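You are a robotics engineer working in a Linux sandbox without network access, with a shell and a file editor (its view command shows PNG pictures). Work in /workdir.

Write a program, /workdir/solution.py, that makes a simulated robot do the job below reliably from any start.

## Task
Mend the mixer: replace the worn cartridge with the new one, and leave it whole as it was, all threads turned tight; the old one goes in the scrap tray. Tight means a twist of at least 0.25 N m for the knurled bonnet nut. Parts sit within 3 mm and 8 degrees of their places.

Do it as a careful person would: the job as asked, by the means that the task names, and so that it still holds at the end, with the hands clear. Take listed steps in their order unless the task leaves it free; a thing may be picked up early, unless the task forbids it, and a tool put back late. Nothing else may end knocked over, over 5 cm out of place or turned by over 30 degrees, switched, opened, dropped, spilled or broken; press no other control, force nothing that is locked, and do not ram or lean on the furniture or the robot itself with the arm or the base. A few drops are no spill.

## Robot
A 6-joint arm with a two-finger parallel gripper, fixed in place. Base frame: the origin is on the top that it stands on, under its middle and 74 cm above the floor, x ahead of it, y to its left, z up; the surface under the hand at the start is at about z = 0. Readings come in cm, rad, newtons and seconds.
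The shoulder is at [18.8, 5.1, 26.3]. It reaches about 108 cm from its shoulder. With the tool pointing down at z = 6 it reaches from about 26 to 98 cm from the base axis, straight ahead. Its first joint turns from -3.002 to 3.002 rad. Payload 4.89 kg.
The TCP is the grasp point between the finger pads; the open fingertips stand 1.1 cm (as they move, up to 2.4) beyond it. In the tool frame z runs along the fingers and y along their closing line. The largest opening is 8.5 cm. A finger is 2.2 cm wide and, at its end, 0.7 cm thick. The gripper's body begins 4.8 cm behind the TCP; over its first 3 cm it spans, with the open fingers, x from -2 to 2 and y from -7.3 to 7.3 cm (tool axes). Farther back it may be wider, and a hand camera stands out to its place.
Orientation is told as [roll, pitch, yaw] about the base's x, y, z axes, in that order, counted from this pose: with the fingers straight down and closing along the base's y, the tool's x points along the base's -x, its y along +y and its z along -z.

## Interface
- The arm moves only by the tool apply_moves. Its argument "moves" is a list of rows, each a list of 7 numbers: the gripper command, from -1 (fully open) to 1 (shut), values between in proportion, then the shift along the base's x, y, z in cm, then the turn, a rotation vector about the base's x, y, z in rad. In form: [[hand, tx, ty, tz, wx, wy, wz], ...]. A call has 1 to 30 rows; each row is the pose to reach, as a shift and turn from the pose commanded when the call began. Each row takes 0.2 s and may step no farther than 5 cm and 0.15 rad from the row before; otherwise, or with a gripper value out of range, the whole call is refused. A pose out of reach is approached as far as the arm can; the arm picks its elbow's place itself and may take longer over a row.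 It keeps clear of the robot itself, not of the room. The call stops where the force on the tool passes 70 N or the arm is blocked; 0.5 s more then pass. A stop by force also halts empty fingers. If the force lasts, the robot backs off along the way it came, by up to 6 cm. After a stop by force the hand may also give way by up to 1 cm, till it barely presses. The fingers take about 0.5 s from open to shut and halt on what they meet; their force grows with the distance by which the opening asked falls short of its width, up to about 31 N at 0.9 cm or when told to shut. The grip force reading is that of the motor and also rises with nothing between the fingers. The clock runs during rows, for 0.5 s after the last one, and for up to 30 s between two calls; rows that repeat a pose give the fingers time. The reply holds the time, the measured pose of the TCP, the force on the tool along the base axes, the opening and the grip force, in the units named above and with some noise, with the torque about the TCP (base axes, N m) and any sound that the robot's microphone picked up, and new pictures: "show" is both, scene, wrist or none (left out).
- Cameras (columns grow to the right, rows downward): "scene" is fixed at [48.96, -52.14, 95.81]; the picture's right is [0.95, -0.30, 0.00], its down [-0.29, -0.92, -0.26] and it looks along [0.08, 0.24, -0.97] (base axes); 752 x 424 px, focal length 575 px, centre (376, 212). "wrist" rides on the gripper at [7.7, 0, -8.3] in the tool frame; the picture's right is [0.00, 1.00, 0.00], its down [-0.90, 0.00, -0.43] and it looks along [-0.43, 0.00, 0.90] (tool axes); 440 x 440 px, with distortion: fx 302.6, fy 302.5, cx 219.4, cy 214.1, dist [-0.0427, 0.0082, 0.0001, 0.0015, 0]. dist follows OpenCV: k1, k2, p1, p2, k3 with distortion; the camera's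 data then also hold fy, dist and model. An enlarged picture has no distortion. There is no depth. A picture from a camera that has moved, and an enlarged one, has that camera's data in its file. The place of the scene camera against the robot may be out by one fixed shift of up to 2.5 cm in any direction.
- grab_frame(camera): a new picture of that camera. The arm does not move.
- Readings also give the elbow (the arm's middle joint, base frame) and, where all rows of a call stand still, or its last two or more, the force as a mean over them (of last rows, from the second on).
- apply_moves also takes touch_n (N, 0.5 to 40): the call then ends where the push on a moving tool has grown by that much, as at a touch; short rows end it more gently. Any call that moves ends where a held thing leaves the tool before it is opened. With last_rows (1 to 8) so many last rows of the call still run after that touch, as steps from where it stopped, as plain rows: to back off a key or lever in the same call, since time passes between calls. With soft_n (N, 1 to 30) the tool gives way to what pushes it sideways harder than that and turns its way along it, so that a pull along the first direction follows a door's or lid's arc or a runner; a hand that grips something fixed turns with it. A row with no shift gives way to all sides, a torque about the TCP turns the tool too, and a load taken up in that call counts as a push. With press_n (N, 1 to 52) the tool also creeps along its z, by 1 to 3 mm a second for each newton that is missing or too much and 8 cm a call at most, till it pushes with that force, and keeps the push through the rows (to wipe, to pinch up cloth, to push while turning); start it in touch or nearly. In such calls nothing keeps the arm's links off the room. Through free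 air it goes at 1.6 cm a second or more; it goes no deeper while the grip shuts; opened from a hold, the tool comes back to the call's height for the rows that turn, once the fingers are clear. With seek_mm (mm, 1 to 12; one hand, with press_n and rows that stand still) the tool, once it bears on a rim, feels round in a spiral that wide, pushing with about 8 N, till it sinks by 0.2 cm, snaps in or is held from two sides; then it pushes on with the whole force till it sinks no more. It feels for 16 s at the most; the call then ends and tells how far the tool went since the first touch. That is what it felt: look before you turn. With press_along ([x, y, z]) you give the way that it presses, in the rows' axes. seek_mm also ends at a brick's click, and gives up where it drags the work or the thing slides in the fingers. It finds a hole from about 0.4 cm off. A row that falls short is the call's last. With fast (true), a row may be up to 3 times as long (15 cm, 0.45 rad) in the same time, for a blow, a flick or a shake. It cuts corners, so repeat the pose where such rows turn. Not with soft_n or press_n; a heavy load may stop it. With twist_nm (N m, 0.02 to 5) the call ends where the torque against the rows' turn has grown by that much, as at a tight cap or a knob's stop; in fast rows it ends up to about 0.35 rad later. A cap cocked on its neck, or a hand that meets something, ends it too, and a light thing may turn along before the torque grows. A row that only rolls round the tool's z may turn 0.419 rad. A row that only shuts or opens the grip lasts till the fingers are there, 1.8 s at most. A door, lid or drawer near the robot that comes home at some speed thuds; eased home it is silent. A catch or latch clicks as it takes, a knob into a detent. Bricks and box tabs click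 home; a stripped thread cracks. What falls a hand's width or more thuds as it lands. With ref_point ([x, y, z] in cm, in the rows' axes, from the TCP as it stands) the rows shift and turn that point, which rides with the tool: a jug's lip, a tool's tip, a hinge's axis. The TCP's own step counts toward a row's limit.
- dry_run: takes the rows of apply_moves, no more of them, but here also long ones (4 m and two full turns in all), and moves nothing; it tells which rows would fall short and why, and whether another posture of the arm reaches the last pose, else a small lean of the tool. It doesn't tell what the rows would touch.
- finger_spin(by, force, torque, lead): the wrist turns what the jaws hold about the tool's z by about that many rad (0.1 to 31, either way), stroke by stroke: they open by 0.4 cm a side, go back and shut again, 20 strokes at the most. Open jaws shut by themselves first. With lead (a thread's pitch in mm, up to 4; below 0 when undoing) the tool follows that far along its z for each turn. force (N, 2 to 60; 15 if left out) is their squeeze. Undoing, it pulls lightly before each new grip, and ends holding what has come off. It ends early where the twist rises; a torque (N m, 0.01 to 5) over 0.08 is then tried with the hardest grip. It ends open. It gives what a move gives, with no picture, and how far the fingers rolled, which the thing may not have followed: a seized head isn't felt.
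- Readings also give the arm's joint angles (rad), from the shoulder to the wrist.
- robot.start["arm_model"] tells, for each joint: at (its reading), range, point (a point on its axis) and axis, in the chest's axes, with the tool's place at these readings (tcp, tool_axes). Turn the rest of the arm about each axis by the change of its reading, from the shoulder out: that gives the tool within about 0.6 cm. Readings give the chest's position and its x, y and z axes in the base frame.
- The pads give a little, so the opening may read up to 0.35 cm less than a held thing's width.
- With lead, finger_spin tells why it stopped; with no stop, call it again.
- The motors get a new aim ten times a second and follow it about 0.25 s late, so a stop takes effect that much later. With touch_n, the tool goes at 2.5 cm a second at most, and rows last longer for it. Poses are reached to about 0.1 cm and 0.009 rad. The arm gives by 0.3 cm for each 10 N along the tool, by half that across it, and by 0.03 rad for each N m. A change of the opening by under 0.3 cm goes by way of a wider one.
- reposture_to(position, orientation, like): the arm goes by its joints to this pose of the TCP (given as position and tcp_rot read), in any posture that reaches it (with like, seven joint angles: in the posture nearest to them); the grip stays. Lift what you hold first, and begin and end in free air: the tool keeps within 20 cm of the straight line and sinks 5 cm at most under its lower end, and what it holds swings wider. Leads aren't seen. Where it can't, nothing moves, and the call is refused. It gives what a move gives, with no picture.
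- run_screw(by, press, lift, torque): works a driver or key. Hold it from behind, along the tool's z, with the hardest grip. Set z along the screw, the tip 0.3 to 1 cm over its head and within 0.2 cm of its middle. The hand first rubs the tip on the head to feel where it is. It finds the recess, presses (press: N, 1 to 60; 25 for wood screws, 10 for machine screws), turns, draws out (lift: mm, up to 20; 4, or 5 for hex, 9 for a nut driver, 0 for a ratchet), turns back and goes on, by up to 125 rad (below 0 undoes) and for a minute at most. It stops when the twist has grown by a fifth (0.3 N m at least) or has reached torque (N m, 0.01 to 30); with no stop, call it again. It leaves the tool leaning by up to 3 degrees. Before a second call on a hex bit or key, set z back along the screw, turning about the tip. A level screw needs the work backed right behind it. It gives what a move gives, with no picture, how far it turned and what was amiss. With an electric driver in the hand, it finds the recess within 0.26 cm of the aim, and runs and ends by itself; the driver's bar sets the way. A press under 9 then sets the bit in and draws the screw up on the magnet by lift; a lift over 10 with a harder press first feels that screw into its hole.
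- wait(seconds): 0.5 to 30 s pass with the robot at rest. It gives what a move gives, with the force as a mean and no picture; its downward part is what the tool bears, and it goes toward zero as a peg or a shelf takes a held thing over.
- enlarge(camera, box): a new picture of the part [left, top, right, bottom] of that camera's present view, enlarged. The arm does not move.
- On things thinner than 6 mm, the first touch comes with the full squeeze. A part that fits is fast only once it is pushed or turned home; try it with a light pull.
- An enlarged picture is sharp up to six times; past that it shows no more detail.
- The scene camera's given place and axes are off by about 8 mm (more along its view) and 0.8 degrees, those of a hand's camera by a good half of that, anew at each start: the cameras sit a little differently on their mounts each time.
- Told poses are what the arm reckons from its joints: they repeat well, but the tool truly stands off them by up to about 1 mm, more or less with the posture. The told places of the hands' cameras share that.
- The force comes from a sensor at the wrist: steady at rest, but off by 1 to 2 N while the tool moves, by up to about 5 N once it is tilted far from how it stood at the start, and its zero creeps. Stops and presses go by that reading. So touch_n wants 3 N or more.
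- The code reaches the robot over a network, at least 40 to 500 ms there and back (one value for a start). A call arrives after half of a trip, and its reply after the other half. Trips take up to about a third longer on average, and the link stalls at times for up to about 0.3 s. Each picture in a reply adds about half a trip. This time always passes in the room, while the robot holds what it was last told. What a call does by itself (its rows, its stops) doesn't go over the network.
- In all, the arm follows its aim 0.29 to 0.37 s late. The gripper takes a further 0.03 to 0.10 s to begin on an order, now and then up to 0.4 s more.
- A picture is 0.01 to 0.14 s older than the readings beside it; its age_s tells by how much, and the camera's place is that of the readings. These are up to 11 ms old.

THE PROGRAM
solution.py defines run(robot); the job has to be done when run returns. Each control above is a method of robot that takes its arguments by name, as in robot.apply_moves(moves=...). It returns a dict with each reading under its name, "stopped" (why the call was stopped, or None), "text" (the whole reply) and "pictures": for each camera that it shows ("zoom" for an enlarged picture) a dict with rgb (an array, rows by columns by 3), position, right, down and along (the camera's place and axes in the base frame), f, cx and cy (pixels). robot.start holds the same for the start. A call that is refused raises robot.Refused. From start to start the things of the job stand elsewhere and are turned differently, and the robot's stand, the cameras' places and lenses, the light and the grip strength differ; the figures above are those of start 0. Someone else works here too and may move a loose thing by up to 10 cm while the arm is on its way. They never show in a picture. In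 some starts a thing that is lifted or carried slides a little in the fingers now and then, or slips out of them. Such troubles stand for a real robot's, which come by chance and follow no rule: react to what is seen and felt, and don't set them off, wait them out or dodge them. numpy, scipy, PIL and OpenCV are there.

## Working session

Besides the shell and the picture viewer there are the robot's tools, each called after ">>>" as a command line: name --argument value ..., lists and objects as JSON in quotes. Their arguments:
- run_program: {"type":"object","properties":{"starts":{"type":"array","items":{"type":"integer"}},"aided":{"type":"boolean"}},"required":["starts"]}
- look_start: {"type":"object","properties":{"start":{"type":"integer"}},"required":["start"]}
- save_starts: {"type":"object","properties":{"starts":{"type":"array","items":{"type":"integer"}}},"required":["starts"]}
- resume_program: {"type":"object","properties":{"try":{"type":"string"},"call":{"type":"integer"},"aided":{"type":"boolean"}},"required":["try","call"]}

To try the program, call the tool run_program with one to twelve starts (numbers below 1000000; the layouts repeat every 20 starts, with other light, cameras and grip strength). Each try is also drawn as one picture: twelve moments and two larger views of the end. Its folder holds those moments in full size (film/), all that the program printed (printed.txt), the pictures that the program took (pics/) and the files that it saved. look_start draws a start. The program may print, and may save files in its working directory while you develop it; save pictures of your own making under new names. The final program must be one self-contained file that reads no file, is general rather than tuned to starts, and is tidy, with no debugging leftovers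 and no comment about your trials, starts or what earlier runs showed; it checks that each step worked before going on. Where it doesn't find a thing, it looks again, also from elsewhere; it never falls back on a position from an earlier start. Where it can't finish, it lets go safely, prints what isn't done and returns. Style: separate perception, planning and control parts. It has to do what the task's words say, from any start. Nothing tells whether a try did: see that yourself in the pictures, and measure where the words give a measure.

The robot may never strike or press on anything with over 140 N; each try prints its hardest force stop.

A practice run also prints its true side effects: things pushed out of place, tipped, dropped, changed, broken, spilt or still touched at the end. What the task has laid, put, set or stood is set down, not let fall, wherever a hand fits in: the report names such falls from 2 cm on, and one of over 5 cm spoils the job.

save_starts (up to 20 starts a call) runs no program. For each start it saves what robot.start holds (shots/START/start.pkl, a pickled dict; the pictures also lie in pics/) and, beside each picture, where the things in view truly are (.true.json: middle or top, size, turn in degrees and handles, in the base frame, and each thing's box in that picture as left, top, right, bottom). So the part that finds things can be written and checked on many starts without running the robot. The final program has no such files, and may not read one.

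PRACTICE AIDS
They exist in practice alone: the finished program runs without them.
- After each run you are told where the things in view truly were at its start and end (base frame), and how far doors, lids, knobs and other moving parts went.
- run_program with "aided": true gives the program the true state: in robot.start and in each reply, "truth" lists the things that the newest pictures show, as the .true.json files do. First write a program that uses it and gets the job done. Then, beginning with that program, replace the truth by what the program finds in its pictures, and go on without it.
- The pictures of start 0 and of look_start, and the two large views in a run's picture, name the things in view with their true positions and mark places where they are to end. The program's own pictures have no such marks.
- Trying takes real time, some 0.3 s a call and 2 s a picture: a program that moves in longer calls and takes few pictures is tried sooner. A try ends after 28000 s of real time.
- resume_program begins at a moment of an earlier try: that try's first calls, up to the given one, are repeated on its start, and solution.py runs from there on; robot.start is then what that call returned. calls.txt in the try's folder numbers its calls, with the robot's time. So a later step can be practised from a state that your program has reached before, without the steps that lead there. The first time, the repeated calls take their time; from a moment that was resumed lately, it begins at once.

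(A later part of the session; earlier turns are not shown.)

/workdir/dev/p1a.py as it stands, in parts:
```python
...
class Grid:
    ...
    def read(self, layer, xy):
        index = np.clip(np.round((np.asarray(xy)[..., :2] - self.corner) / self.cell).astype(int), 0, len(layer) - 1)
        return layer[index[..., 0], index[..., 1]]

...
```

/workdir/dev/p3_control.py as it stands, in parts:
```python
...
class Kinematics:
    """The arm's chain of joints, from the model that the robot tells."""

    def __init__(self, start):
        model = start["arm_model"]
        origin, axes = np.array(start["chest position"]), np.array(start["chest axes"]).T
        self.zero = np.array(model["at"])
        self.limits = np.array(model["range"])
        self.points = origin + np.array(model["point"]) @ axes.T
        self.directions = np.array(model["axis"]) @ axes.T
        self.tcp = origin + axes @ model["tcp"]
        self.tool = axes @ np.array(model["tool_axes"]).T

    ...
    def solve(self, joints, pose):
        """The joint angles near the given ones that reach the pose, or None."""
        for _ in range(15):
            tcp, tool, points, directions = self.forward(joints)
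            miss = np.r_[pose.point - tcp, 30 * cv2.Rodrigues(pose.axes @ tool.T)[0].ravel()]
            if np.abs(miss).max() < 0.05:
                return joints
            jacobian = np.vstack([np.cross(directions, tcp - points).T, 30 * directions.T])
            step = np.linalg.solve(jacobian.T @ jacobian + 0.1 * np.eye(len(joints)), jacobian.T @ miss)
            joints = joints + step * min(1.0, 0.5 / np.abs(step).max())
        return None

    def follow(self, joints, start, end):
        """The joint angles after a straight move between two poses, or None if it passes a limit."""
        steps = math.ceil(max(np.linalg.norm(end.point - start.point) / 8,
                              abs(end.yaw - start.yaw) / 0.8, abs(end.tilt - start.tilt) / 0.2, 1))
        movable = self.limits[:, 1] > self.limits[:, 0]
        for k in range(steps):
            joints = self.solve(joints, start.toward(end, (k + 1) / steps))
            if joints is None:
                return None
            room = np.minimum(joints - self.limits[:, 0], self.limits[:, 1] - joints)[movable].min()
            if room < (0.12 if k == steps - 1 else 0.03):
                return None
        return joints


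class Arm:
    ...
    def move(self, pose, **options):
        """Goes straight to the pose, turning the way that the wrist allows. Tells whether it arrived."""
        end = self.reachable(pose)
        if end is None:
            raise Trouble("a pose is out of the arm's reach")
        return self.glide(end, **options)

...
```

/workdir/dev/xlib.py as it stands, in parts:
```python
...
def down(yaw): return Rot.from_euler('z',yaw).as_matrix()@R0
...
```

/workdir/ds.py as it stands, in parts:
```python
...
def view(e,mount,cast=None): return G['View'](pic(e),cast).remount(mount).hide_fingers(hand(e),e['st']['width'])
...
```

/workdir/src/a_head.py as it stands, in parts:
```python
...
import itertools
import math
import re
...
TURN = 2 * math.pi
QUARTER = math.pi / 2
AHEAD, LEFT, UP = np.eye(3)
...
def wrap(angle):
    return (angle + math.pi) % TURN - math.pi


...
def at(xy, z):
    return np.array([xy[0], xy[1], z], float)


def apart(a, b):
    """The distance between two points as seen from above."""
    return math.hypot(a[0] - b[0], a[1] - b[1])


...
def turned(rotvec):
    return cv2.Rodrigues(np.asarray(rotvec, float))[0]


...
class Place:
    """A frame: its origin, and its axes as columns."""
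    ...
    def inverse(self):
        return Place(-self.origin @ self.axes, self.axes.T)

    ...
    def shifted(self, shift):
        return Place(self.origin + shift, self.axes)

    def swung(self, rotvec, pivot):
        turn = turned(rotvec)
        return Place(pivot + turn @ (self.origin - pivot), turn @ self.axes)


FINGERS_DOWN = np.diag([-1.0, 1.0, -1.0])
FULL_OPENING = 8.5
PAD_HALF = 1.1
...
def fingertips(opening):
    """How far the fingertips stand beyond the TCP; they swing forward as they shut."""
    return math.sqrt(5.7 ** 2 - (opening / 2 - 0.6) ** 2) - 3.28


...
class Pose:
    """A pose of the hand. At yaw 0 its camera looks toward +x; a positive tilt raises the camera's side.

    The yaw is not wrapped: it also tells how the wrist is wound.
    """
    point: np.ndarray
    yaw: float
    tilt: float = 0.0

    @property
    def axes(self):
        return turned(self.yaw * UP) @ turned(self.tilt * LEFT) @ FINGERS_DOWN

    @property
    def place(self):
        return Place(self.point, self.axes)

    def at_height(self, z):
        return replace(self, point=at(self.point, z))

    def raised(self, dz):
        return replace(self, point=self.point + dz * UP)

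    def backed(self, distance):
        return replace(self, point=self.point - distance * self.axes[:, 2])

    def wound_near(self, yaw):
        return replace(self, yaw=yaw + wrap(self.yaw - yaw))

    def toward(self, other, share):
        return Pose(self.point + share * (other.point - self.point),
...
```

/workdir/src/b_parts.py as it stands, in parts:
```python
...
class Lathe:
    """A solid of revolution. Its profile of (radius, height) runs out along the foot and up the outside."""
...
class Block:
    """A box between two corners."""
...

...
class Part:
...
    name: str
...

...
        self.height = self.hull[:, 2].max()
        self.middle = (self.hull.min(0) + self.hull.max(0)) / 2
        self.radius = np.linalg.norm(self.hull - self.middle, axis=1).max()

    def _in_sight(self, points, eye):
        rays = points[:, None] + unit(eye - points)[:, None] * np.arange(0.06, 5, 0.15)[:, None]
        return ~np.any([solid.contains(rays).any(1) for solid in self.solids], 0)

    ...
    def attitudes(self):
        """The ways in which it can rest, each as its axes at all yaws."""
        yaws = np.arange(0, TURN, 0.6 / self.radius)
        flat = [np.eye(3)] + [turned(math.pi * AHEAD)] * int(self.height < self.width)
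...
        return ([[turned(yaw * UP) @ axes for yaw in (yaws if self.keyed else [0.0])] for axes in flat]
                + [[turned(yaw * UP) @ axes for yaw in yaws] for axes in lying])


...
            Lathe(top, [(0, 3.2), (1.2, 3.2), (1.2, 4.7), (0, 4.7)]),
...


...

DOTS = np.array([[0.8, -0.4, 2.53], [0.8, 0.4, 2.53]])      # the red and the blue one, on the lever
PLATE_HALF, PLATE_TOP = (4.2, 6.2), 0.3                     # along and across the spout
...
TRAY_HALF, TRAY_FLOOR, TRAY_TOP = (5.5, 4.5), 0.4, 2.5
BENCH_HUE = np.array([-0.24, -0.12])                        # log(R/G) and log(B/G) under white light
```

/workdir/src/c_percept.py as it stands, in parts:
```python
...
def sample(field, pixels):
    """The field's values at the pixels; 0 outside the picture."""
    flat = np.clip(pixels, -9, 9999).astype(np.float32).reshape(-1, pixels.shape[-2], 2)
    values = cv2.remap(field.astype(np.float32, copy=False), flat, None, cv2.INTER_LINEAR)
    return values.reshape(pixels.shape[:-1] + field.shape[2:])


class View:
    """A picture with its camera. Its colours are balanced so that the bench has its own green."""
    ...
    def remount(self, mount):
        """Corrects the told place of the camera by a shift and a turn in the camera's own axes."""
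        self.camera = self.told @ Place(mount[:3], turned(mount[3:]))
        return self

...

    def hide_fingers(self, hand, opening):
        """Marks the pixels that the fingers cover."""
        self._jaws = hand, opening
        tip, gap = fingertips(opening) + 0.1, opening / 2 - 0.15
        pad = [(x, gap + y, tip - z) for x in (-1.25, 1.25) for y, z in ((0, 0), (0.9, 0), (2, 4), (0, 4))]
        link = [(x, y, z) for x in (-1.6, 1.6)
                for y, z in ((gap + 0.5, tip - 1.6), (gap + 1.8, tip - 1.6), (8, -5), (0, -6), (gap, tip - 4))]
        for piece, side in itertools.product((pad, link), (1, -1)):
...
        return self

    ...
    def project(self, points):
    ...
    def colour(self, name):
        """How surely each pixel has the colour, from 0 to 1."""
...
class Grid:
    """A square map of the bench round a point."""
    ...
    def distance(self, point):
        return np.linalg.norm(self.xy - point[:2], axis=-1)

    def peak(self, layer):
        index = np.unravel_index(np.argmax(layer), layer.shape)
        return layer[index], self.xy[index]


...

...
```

View /workdir/v/a.png

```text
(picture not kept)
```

```bash
cd /workdir && python - <<'E'
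p='src/a_head.py'; s=open(p).read()
s=s.replace('''    tilt: float = 0.0
    lean: float = 0.0

    @staticmethod
    def of(place):
        axes = place.axes @ FINGERS_DOWN
        return Pose(place.origin, math.atan2(axes[1, 0], axes[0, 0]),
                    -math.asin(np.clip(axes[2, 0], -1, 1)), math.atan2(axes[2, 1], axes[2, 2]))

    @property
    def angles(self):
        return np.array([self.yaw, self.tilt, self.lean])
''','''    tilt: float = 0.0
''')
s=s.replace(" @ turned(self.lean * AHEAD)","")
s=s.replace('''                    *(self.angles + share * (other.angles - self.angles)))''','''                    self.yaw + share * (other.yaw - self.yaw), self.tilt + share * (other.tilt - self.tilt))''')
open(p,'w').write(s)

p='src/b_parts.py'; s=open(p).read()
a=s.index('class Part:'); b=s.index('    def _in_sight')
s=s[:a]+'''@dataclass(eq=False)
class Part:
    """A part in its own frame: the origin in the middle of its foot, z along the mixer's axis, x toward the spout."""
    name: str
    solids: list
    seat: float             # the height of its foot in the whole mixer
    width: float            # its width where it is held when upright
    spare: float            # how much of it then stays below the fingertips
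    waist: tuple            # the height and the width at which it is held when it has fallen over
    lying: tuple = (0,)     # the rolls about its axis, in degrees, at which it can lie on its side
    keyed: bool = False     # whether it fits at one yaw only

    def __post_init__(self):
        self.hull = np.vstack([points for solid in self.solids for points in (solid.creases[::2], solid.skin)])
        self.height = self.hull[:, 2].max()
        self.middle = (self.hull.min(0) + self.hull.max(0)) / 2
        self.radius = np.linalg.norm(self.hull - self.middle, axis=1).max()

'''+s[b:]
s=s.replace('''        return ([[turned(yaw * UP) @ axes for yaw in (yaws if''','''        lying = [turned(QUARTER * AHEAD) @ turned(math.radians(roll) * UP) for roll in self.lying]
        return ([[turned(yaw * UP) @ axes for yaw in (yaws if''').replace("for axes in self.lying])","for axes in lying])")
a=s.index('def cartridge('); b=s.index('DOTS = ')
s=s[:a]+'''def cartridge(body, top):
    return [Lathe(body, [(0, 0), (1.5, 0), (1.75, 0.3), (1.75, 3.14), (1.2, 3.2), (0, 3.2)]),
            Lathe(top, [(0, 3.2), (1.2, 3.2), (1.2, 4.7), (0, 4.7)]),
            Block(top, (-0.44, -0.44, 4.7), (0.44, 0.44, 6.53)),
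            Block(top, (1.73, -0.27, 2.2), (2.03, 0.27, 3.1))]


LEVER = Part("lever", [Lathe("chrome", [(0, 0), (1.893, 0), (1.893, 2.21), (1.594, 2.52), (0, 2.52)]),
                       Block("chrome", (1.6, -0.8, 1.7), (8.4, 0.8, 2.3))],
             seat=11.5, width=3.8, spare=0.25, waist=(0.3, 3.8), lying=(-8, 188), keyed=True)
DOME = Part("dome", [Lathe("chrome", [(2.38, 0), (2.56, 0), (2.56, 1.55), (2.48, 1.92), (2.25, 2.2), (1.85, 2.4),
                                      (1.295, 2.45), (1.295, 2.33), (2.0, 2.1), (2.38, 1.6)])],
            seat=8.8, width=5.1, spare=0.25, waist=(0.7, 5.1))
NUT = Part("nut", [Lathe("brass", [(2.05, 0), (2.305, 0), (2.305, 1.5), (1.25, 1.5), (1.25, 1.1), (2.05, 1.1)])],
           seat=8.9, width=4.6, spare=0.2, waist=(0.75, 4.6))
WORN = Part("worn cartridge", cartridge("rust", "rust"),
            seat=6.8, width=2.4, spare=3.42, waist=(4.7, 2.4), lying=(-45,))
NEW = Part("new cartridge", cartridge("blue", "white"),
           seat=6.8, width=0.9, spare=4.88, waist=(4.7, 2.4), lying=(-45,), keyed=True)

'''+s[b:]
s=s.replace('''TRAY_HALF, TRAY''','''BODY_RADIUS, MIXER_TOP = 2.7, 14.0
SPOUT_REACH, SPOUT_HALF, SPOUT_TOP = 13.5, 1.1, 7.5
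THREAD_LEAD, THREAD_TURNS = 0.15, 3.05
TRAY_HALF, TRAY''')
open(p,'w').write(s)

p='src/c_percept.py'; s=open(p).read()
s=s.replace('''            corners = self.project(hand(np.array(piece) * [1, side, 1]))
            cv2.fillConvexPoly(self.clear, cv2.convexHull(np.round(corners).astype(np.int32)), 0)
''','''            self.hide(hand(np.array(piece) * [1, side, 1]))
''')
s=s.replace('''    def hide_fingers(self''','''    def hide(self, points):
        """Marks the pixels that a convex body covers."""
        cv2.fillConvexPoly(self.clear, cv2.convexHull(np.round(self.project(points)).astype(np.int32)), 0)

    def hide_fingers(self''')
s+='''

def is_bare(view, points):
    """Whether nothing lies on the bench under the points, as far as the view shows it."""
    pixels = view.project(points * [1, 1, 0] + UP)
    return (sample(view.clear, pixels) - sample(view.colour("bench"), pixels)).mean() < 0.15
'''
open(p,'w').write(s)
E
cat > src/e_plan.py <<'E'


# ======================================================================================
# Planning
# ======================================================================================

FINGER_ROOM = 1.8       # how much wider than a part the fingers open round it
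LOOK_HEIGHT = 18.5
SURVEY_HEIGHT = 33.0
TALLEST = 27.0          # the height taken for whatever hides the bench and is not known


class Kinematics:
    """The arm's chain of joints, from the model that the robot tells."""

    def __init__(self, start):
        model = start["arm_model"]
        chest = Place(np.array(start["chest position"]), np.array(start["chest axes"]).T)
        self.zero, self.limits = np.array(model["at"]), np.array(model["range"])
        self.points, self.directions = chest(model["point"]), np.array(model["axis"]) @ chest.axes.T
        self.tool = chest @ Place(np.array(model["tcp"]), np.array(model["tool_axes"]).T)

    def forward(self, joints):
        """The tool's place, and a point and the direction of every joint axis."""
        moved, points, directions = Place.upright(np.zeros(3)), [], []
        for angle, point, direction in zip(joints - self.zero, self.points, self.directions):
            points.append(moved(point))
            directions.append(moved.axes @ direction)
            moved = moved.swung(angle * directions[-1], points[-1])
        return moved @ self.tool, np.array(points), np.array(directions)

    def solve(self, joints, pose):
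        """The joint angles near the given ones that reach the pose, or None."""
        for _ in range(15):
            tool, points, directions = self.forward(joints)
            miss = np.r_[pose.point - tool.origin, 30 * cv2.Rodrigues(pose.axes @ tool.axes.T)[0].ravel()]
            if np.abs(miss).max() < 0.05:
                return joints
            jacobian = np.vstack([np.cross(directions, tool.origin - points).T, 30 * directions.T])
            step = np.linalg.solve(jacobian.T @ jacobian + 0.1 * np.eye(len(joints)), jacobian.T @ miss)
            joints = joints + step * min(1.0, 0.5 / np.abs(step).max())
        return None

    def follow(self, joints, start, end):
        """The joint angles after a straight move between two poses, or None if it passes a limit."""
        steps = math.ceil(max(np.linalg.norm(end.point - start.point) / 8,
                              abs(end.yaw - start.yaw) / 0.8, abs(end.tilt - start.tilt) / 0.2, 1))
        movable = self.limits[:, 1] > self.limits[:, 0]
        for k in range(steps):
            joints = self.solve(joints, start.toward(end, (k + 1) / steps))
            if joints is None:
                return None
            room = np.minimum(joints - self.limits[:, 0], self.limits[:, 1] - joints)[movable].min()
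            if room < (0.12 if k == steps - 1 else 0.03):
                return None
        return joints

    def reach(self, joints, start, end):
        """The end pose, wound the shortest way that the wrist allows, with its joint angles; or None."""
        nearest = end.wound_near(start.yaw)
        for pose in (nearest, replace(end, yaw=nearest.yaw - math.copysign(TURN, nearest.yaw - start.yaw))):
            reached = self.follow(joints, start, pose)
            if reached is not None:
                return pose, reached
        return None


def hand_boxes(opening):
    """Boxes in the tool frame that hold the pads, the fingers' links, the gripper, the camera and the wrist."""
    tip, gap = fingertips(opening), opening / 2
    fingers = np.array([[(-PAD_HALF, gap, tip - 3.8), (PAD_HALF, gap + 0.8, tip)],
                        [(-1.4, gap + 0.7, -4.8), (1.4, gap + 3.1, tip - 2.0)]])
    body = [[(-2, -7.3, -7.8), (2, 7.3, -4.8)], [(-4, -6.5, -11), (4, 6.5, -7.8)],
            [(3, -2.4, -12.5), (10, 2.4, -7.2)], [(-4.6, -4.6, -29), (4.6, 4.6, -11)]]
    return np.vstack([fingers, np.sort(fingers * [1, -1, 1], axis=1), body])


@functools.lru_cache(maxsize=None)
def hand_points(opening):
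    """Points on the faces of those boxes."""
    points = []
    for low, high in hand_boxes(opening):
        filled = np.array(list(itertools.product(*(np.linspace(a, b, math.ceil((b - a) / 1.3) + 1)
                                                   for a, b in zip(low, high)))))
        points.append(filled[((filled == low) | (filled == high)).any(1)])
    return np.vstack(points)


def widened(heights, cells):
    return cv2.dilate(heights, cv2.getStructuringElement(cv2.MORPH_ELLIPSE, (2 * cells + 1, 2 * cells + 1)))


class Bench:
    """What is known of the bench: where the job's things are, and how high anything else may reach."""

    def __init__(self, mixer):
        self.mixer, self.tray = mixer, None
        self.places = {part: self.seat(part) for part in (LEVER, DOME, NUT, WORN)}
        self.grid = Grid(mixer.origin, 50, 0.5)
        self.shunned = np.zeros(self.grid.xy.shape[:2], bool)
        along, across = np.moveaxis(self._local(mixer), -1, 0)
        self.fixed = np.maximum.reduce([
            2 * PLATE_TOP * (np.abs(self._local(mixer)) < PLATE_HALF).all(-1),
            SPOUT_TOP * ((along > 0) & (along < SPOUT_REACH) & (np.abs(across) < SPOUT_HALF)),
            MIXER_TOP * (self.grid.distance(mixer.origin) < BODY_RADIUS)]).astype(np.float32)
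        self.other = np.where(widened(self.fixed, 3) > 0, 0, TALLEST).astype(np.float32)

    def _local(self, place):
        return (self.grid.xy - place.origin[:2]) @ place.axes[:2, :2]

    def _part_heights(self, part):
        heights, points = np.zeros_like(self.fixed), self.places[part](part.hull)
        np.maximum.at(heights, self.grid.index(points), points[:, 2])
        return heights

    def _tray_heights(self):
        inside = (TRAY_HALF - np.abs(self._local(self.tray))).min(-1)
        return np.select([inside > 0.4, inside > -0.2], [TRAY_FLOOR - 0.3, TRAY_TOP], 0).astype(np.float32)

    def seat(self, part):
        return self.mixer.shifted(part.seat * UP)

    def on_mixer(self, place):
        return apart(place.origin, self.mixer.origin) < BODY_RADIUS and place.origin[2] > WORN.seat - 1

    def in_tray(self, part):
        points = self.tray.inverse(self.places[part](part.hull))
        return (np.abs(points[:, :2]) < TRAY_HALF).all() and points[:, 2].min() < TRAY_FLOOR + 0.8

    def note(self, part, place):
        self.places[part] = place
        self.other[widened(self._part_heights(part), 4) > 0] = 0

    def note_tray(self, place):
        self.tray = place
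        self.other[widened(self._tray_heights(), 4) > 0] = 0

    def carve(self, view):
        """Lowers the map wherever the view sees the bare bench through it."""
        green = cv2.medianBlur(view.colour("bench"), 5)
        for z in np.arange(0, TALLEST, 1.5):
            self.other[(self.other > z) & (sample(green, self.grid.pixels(view, z)) > 0.7)] = z
        self.other = cv2.morphologyEx(self.other, cv2.MORPH_OPEN, np.ones((3, 3)))

    def known(self, without):
        """The heights of the mixer, the tray and the parts but one."""
        layers = [self.fixed] + [self._part_heights(part) for part in self.places if part is not without]
        return np.maximum.reduce(layers + ([self._tray_heights()] if self.tray else []))

    def accounted_for(self, without):
        """The cells where the other parts and the mixer's top show in a view from above."""
        taken = self.grid.distance(self.mixer.origin) < BODY_RADIUS + 1
        for part in self.places:
            if part is not without and not self.on_mixer(self.places[part]):
                taken |= widened(self._part_heights(part), 2) > 0
        return taken


@dataclass(frozen=True)
class Grip:
    """A way to take a part: the poses at which the fingers shut in turn, and the tilt at which to put it down."""
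    poses: tuple
    width: float
    tilt_after: float = 0.0


class Planner:
    """Chooses poses for dealing with one part, for the bench and the arm as they are now."""

    def __init__(self, bench, arm, part):
        self.bench, self.arm, self.part = bench, arm, part
        self.known = bench.known(without=part)
        self.solid, self.doubtful = widened(self.known, 1), widened(bench.other, 1)
        self.close = widened(np.maximum(self.known, bench.other), 4)

    def crowding(self, pose, opening, held=None):
        """How much the hand is hemmed in at the pose; infinite if it or what it holds meets a known thing."""
        points = pose.place(hand_points(opening))
        if held is not None:
            points = np.vstack([points, (pose.place @ held)(self.part.hull) + 0.3 * UP])
        index, z = self.bench.grid.index(points), points[:, 2]
        if (z < self.solid[index]).any():
            return math.inf
        return 0.5 * math.sqrt((z < self.doubtful[index]).sum()) + 0.1 * math.sqrt((z < self.close[index]).sum())

    def within_reach(self, pose):
        """Whether the arm gets to the pose, and keeps its wrist off the bench and the mixer there."""
        reached = self.arm.reach(pose)
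        if reached is None:
            return False
        corners = self.arm.kinematics.forward(reached[1])[1][3:]
        links = np.linspace(corners[:-1], corners[1:], 8).reshape(-1, 3)
        under = widened(np.maximum(self.known, 0.6 * self.bench.other), 11)[self.bench.grid.index(links)]
        return (links[:, 2] > under + 7).all() and self.arm.would_arrive(reached[0])

    def first_within_reach(self, options, poses=lambda option: [option]):
        """Of pairs (cost, option), the cheapest option whose poses are all within reach, or None."""
        ranked = sorted((entry for entry in options if entry[0] < math.inf), key=lambda entry: entry[0])
        return next((option for _, option in ranked[:60] if all(map(self.within_reach, poses(option)))), None)

    def travel_height(self, end, held):
        """The height at which the hand, with what it holds, clears everything on its way to a pose."""
        body = hand_points(FULL_OPENING) if held is None else np.vstack([hand_points(4.0), held(self.part.hull)])
        height = 0.0
        for share in np.linspace(0, 1, 25):
            points = self.arm.pose.toward(end, share).at_height(0).place(body)
            height = max(height, (self.close[self.bench.grid.index(points)] - points[:, 2]).max())
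        return height + 1.5

    def lookouts(self, point):
        """Two poses over a point, a quarter turn apart, from which the camera has a free sight of it."""
        options = []
        for yaw in self.arm.pose.yaw + np.arange(-4, 4) * TURN / 8:
            poses = [Pose(at(point, LOOK_HEIGHT), yaw + turn) for turn in (0, QUARTER)]
            sight = np.vstack([np.linspace(at(point, 3), pose.place(CAMERA_POINT), 20) for pose in poses])
            hidden = (sight[:, 2] < widened(self.known, 5)[self.bench.grid.index(sight)]).sum()
            crowded = sum(self.crowding(pose, FULL_OPENING) for pose in poses)
            options.append((hidden + 0.3 * crowded + 0.2 * abs(yaw - self.arm.pose.yaw), poses))
        return self.first_within_reach(options, lambda poses: poses)

    def grip_pose(self, place, yaw, tilt):
        """The pose at which the pads take the part, and its width there; None if the part is in the hand's way."""
        upright = place.slant < 0.5
        height, width = (0.0, self.part.width) if upright else self.part.waist
        axes, tip = Pose(place.origin, yaw, tilt).axes, fingertips(width)
        point = place(height * UP) - axes @ ((tip - 0.8) * UP)
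        hull = place(self.part.hull)
        lowest = point[2] - tip * math.cos(tilt) - PAD_HALF * abs(math.sin(tilt))
        floor = hull[:, 2].min() + (self.part.spare if upright else 0.25)
        pose = Pose(point + max(floor - lowest, 0) * UP, yaw, tilt)
        inside = pose.place.inverse(hull)[:, None]
        boxes = hand_boxes(width + 0.3)
        if ((inside > boxes[:, 0]) & (inside < boxes[:, 1])).all(-1).any():
            return None
        return pose, width

    def grip_yaws(self, place):
        if 0.5 < place.slant < math.pi - 0.5:
            return math.atan2(place.axes[1, 2], place.axes[0, 2]) + np.array([0, math.pi])
        return place.yaw + np.arange(0, TURN, QUARTER if self.part is NEW else TURN / 16)

    def carrying_grip(self, place):
        """A grip from straight above that is fit for taking the part where it belongs, or None.

        A first grip across the final one centres the part in the hand, where there is room for it.
        """
        if place.slant > 0.1 and self.part is not WORN:
            return None
        options = []
        for pose, width in filter(None, (self.grip_pose(place, yaw, 0.0) for yaw in self.grip_yaws(place))):
            cost = self.crowding(pose, width + FINGER_ROOM) + 0.1 * abs(wrap(pose.yaw - self.arm.pose.yaw))
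            if self.part is LEVER:
                cost += 3 * abs(math.sin(pose.yaw - place.yaw)) + 0.5 * abs(wrap(pose.yaw - place.yaw))
            if self.part.keyed and self.arm.reach(self.fitting_pose(pose.place.inverse @ place)) is None:
                continue
            options.append((cost + 4, Grip((pose,), width)))
            for turn in (QUARTER, -QUARTER) if self.part in (NEW, NUT, DOME) else ():
                across = replace(pose, yaw=pose.yaw + turn)
                options.append((cost + self.crowding(across, width + FINGER_ROOM)
                                + self.crowding(pose.toward(across, 0.5), width + FINGER_ROOM) / 2,
                                Grip((across, pose), width)))
        options = [(cost, grip) for cost, grip in options if cost < math.inf and self.arm.can_roll(grip.poses)]
        return self.first_within_reach(options, lambda grip: grip.poses)

    def righting_grip(self, place):
        """A grip by which the part can be put on a free spot, as nearly upright as can be; or None."""
        tilts, options = np.radians(np.arange(-40, 71, 10)), []
        for pose, width in filter(None, (self.grip_pose(place, yaw, tilt)
                                         for yaw in self.grip_yaws(place) for tilt in tilts)):
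            held = pose.place.inverse @ place
            cost, after = min((10 * max((Pose(pose.point, 0.0, tilt).place @ held).slant, 0.15)
                               + (tilt - 0.2) ** 2 + (pose.tilt - 0.2) ** 2, tilt) for tilt in tilts)
            for lift in (0.0, 0.5):
                options.append((cost + 2 * lift + self.crowding(pose.raised(lift), width + FINGER_ROOM),
                                Grip((pose.raised(lift),), width, after)))
        return self.first_within_reach(options, lambda grip: grip.poses)

    def setting_pose(self, held, xy, yaw, tilt, floor=0.0):
        """The pose at which the held part, or else a fingertip, just touches a level with its middle over a point."""
        hand = Pose(np.zeros(3), yaw, tilt).place
        lowest = min((hand @ held)(self.part.hull)[:, 2].min(), hand(hand_points(4.0))[:, 2].min() - 0.05)
        return Pose(at(xy[:2] - (hand @ held)(self.part.middle)[:2], floor - lowest), yaw, tilt)

    def _setting_options(self, held, spots, tilt, floor):
        for (cost, xy), turn in itertools.product(spots, np.arange(-6, 6) * TURN / 12):
            pose = self.setting_pose(held, xy, self.arm.pose.yaw + turn, tilt, floor)
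            opening = round(self.arm.width + FINGER_ROOM, 1)
            yield cost + 0.3 * abs(turn) + self.crowding(pose.raised(0.2), opening, held), pose

    def parking_pose(self, held, tilt):
        """A pose that puts the held part on a roomy spot of the bench, not far from the mixer; or None."""
        grid = self.bench.grid
        to_known = ndimage.distance_transform_edt((self.known == 0) & ~self.bench.shunned) * grid.cell
        to_other = ndimage.distance_transform_edt(self.bench.other == 0) * grid.cell
        from_mixer, from_arm = grid.distance(self.bench.mixer.origin), grid.distance(self.arm.kinematics.points[0])
        room = self.part.radius + 1.5
        cost = (np.maximum(room + 3.5 - to_known, 0) + 0.6 * np.maximum(13 - to_other, 0)
                + np.maximum(14 - from_mixer, 0) + 0.15 * from_mixer + 0.05 * grid.distance(self.arm.pose.point)
                + 0.5 * np.maximum(np.abs(from_arm - 58) - 18, 0))
        cost[(to_known < room) | (to_other < room)] = math.inf
        spots = []
        while len(spots) < 8 and cost.min() < math.inf:
            merit, xy = grid.peak(-cost)
            spots.append((-merit, xy))
            cost[grid.distance(xy) < 5] = math.inf
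        return self.first_within_reach(self._setting_options(held, spots, tilt, 0.0))

    def scrapping_pose(self, held):
        """A pose that puts the held part in the tray, or None."""
        spots = [(0.5 * math.hypot(x, 2 * y), self.bench.tray((x, y, 0))) for x in (0, -2, 2) for y in (0, -1, 1)]
        return self.first_within_reach(self._setting_options(held, spots, level_tilt(held), TRAY_FLOOR))

    def fitting_pose(self, held):
        """The pose at which the held part is in its seat."""
        tilt = level_tilt(held)
        yaw = self.bench.mixer.yaw
        if self.part.keyed:
            yaw -= (Pose(np.zeros(3), 0.0, tilt).place @ held).yaw
        hand = Pose(np.zeros(3), yaw, tilt)
        return replace(hand, point=self.bench.seat(self.part).origin - hand.place(held.origin))


def level_tilt(held):
    """The hand's tilt that makes up for a small swing of the held part between the pads."""
    tilt = math.atan2(held.axes[0, 2], -held.axes[2, 2])
    return tilt if 0.025 < abs(tilt) < 0.5 else 0.0
E
sed -i 's/^import itertools/import functools\nimport itertools/; s/^PAD_HALF = 1.1/PAD_HALF = 1.1\nCAMERA_POINT = np.array([7.7, 0.0, -8.3])/' src/a_head.py
cat > src/f_control.py <<'E'


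# ======================================================================================
# Control
# ======================================================================================

class Arm:
    """Moves the hand to poses in the base frame, and keeps the latest readings."""

    def __init__(self, robot):
        self.robot = robot
        self.kinematics = Kinematics(robot.start)
        self.grip = -1.0
        self.sounds = []
        self._read(robot.start)
        self._adopt_measured(0.0)

    def _read(self, reply):
        self.angles = reply["tcp_rot"]
        self.hand = Place(np.array(reply["position"], float),
                          Rotation.from_euler("xyz", self.angles).as_matrix() @ FINGERS_DOWN)
        self.joints = np.array(reply["joint angles"], float)
        self.twist, self.width = reply["moment"][2], reply["width"]
        self.stopped = reply["stopped"] or ""
        self.sounds += re.findall(r"[a-z]+", str(reply.get("heard") or ""))

    def _adopt_measured(self, yaw):
        """After a stop the robot aims at where it is; the yaw tells roughly how the wrist is wound."""
        self.aim = self.hand
        tilt = self.angles[1] if abs(self.angles[1]) > 0.02 else 0.0
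        self.pose = Pose(self.hand.origin, self.angles[2], tilt).wound_near(yaw)

    def _row(self, start, end, share=1.0):
        turn = Rotation.from_matrix(end.axes @ start.axes.T).as_rotvec()
        return [float(v) for v in (self.grip, *(share * (end.origin - start.origin)), *(share * turn))]

    def _send(self, poses, **options):
        """One call through the poses. The robot's own aim is tracked, since rows are relative to it."""
        start, end = self.pose, poses[-1]
        self._read(self.robot.apply_moves(moves=[self._row(self.aim, pose.place) for pose in poses], **options))
        way = end.point - start.point
        if not self.stopped and np.linalg.norm(end.point - self.hand.origin) > 1.0:
            self.stopped = "fell short"
        if "row's line" in self.stopped and way @ way > 1e-4:
            end = start.toward(end, (self.hand.origin - start.point) @ way / (way @ way))
        elif self.stopped or "press_n" in options:
            self._adopt_measured((start.yaw + end.yaw) / 2)
            return
        self.pose, self.aim = end, end.place

    def reach(self, pose):
        return self.kinematics.reach(self.joints, self.pose, pose)

    def can_roll(self, poses):
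        """Whether the wrist, once at the first pose, can turn on to the last."""
        reached = self.reach(poses[0])
        low, high = self.kinematics.limits[-1]
        return reached is not None and low + 0.15 < reached[1][-1] + poses[0].yaw - poses[-1].yaw < high - 0.15

    def would_arrive(self, pose):
        """Asks the robot whether it gets to the pose; it also knows where it would meet itself."""
        if abs(pose.yaw - self.pose.yaw) > 3:
            pose = replace(pose, yaw=self.pose.yaw, tilt=0.0)
        above = pose.at_height(max(pose.point[2], LOOK_HEIGHT))
        reply = self.robot.dry_run(moves=[self._row(self.aim, step.place) for step in (above, pose)])
        return "short" not in reply["text"] or True  #DEV

    def glide(self, end, step=3.0, turn=0.14, rest=0, **options):
        """Goes straight to the pose, with its yaw as it is wound. Tells whether it arrived."""
        start = self.pose
        angle = math.hypot(end.yaw - start.yaw, end.tilt - start.tilt)
        count = math.ceil(max(np.linalg.norm(end.point - start.point) / step, angle / turn, 1))
        poses = [start.toward(end, (k + 1) / count) for k in range(count)] + [end] * rest
        if self.aim is self.hand:
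            poses.insert(0, start)
        per_call = min(30, int(3.0 / max(angle / count, 0.01)))
        for first in range(0, len(poses), per_call):
            self._send(poses[first:first + per_call], **options)
            if self.stopped:
                return False
        return True

    def roll(self, yaw):
        """Turns the empty, upright hand on the spot, at the wrist's own pace."""
        return self.glide(replace(self.pose, yaw=yaw), turn=0.38)

    def settle(self):
        """Takes out the last fraction of a millimetre between the hand, in free air, and its pose."""
        for _ in range(3):
            row = self._row(self.hand, self.pose.place, 0.7)
            if math.hypot(*row[1:3]) < 0.02 and math.hypot(*row[4:]) < 0.004:
                return
            self._read(self.robot.apply_moves(moves=[row]))

    def seek(self, reach_mm):
        """Feels round in a spiral, pressing lightly, till what the hand holds sinks."""
        self._read(self.robot.apply_moves(moves=[[self.grip, 0, 0, 0, 0, 0, 0]] * 2, press_n=5, seek_mm=reach_mm))
        self._adopt_measured(self.pose.yaw)

    def preset(self, opening):
        """Sets the opening that the fingers take during the next move."""
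        self.grip = float(np.clip(1 - 2 * opening / FULL_OPENING, -1, 1))

    def fingers(self, opening):
        """Sets the opening; 0 shuts the fingers with their whole force."""
        self.preset(opening)
        self._send([self.pose])

    def pause(self, seconds=0.5):
        self._read(self.robot.wait(seconds=seconds))

    def wrist_range(self):
        """The lowest and the highest yaw that the upright hand can take on this spot."""
        low, high = self.kinematics.limits[-1]
        middle = self.pose.yaw + self.joints[-1]
        return middle - high + 0.2, middle - low - 0.2


class Eyes:
    """Takes pictures, and applies what is known of the hand's camera to them."""

    def __init__(self, robot, arm):
        self.robot, self.arm = robot, arm
        self.first = View(robot.start["pictures"]["wrist"])
        self.on_hand = arm.hand.inverse @ self.first.told
        self.mount, self.cast = np.zeros(6), None

    def _view(self, picture):
        return View(picture, self.cast).remount(self.mount).hide_fingers(self.arm.hand, self.arm.width)

    def scene(self):
        return View(self.robot.grab_frame(camera="scene")["pictures"]["scene"])

    def wide(self):
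        return self._view(self.robot.grab_frame(camera="wrist")["pictures"]["wrist"])

    def close_up(self, point, radius):
        """An enlarged view of what lies within the radius of a point."""
        camera = self.arm.hand @ self.on_hand @ Place(self.mount[:3], turned(self.mount[3:]))
        local, size = camera.inverse(point), self.first.size
        half = min(size.min() // 2, round(self.first.focal[0] * radius / local[2]))
        middle = np.clip(np.round(self.first.middle + self.first.focal * local[:2] / local[2]), half, size - half)
        box = [int(v) for v in (*(middle - half), *(middle + half))]
        return self._view(self.robot.enlarge(camera="wrist", box=box)["pictures"]["zoom"])
E
sed -i 's/^import math$/import math\nimport re/' src/a_head.py; echo ok
```

```text
ok
```

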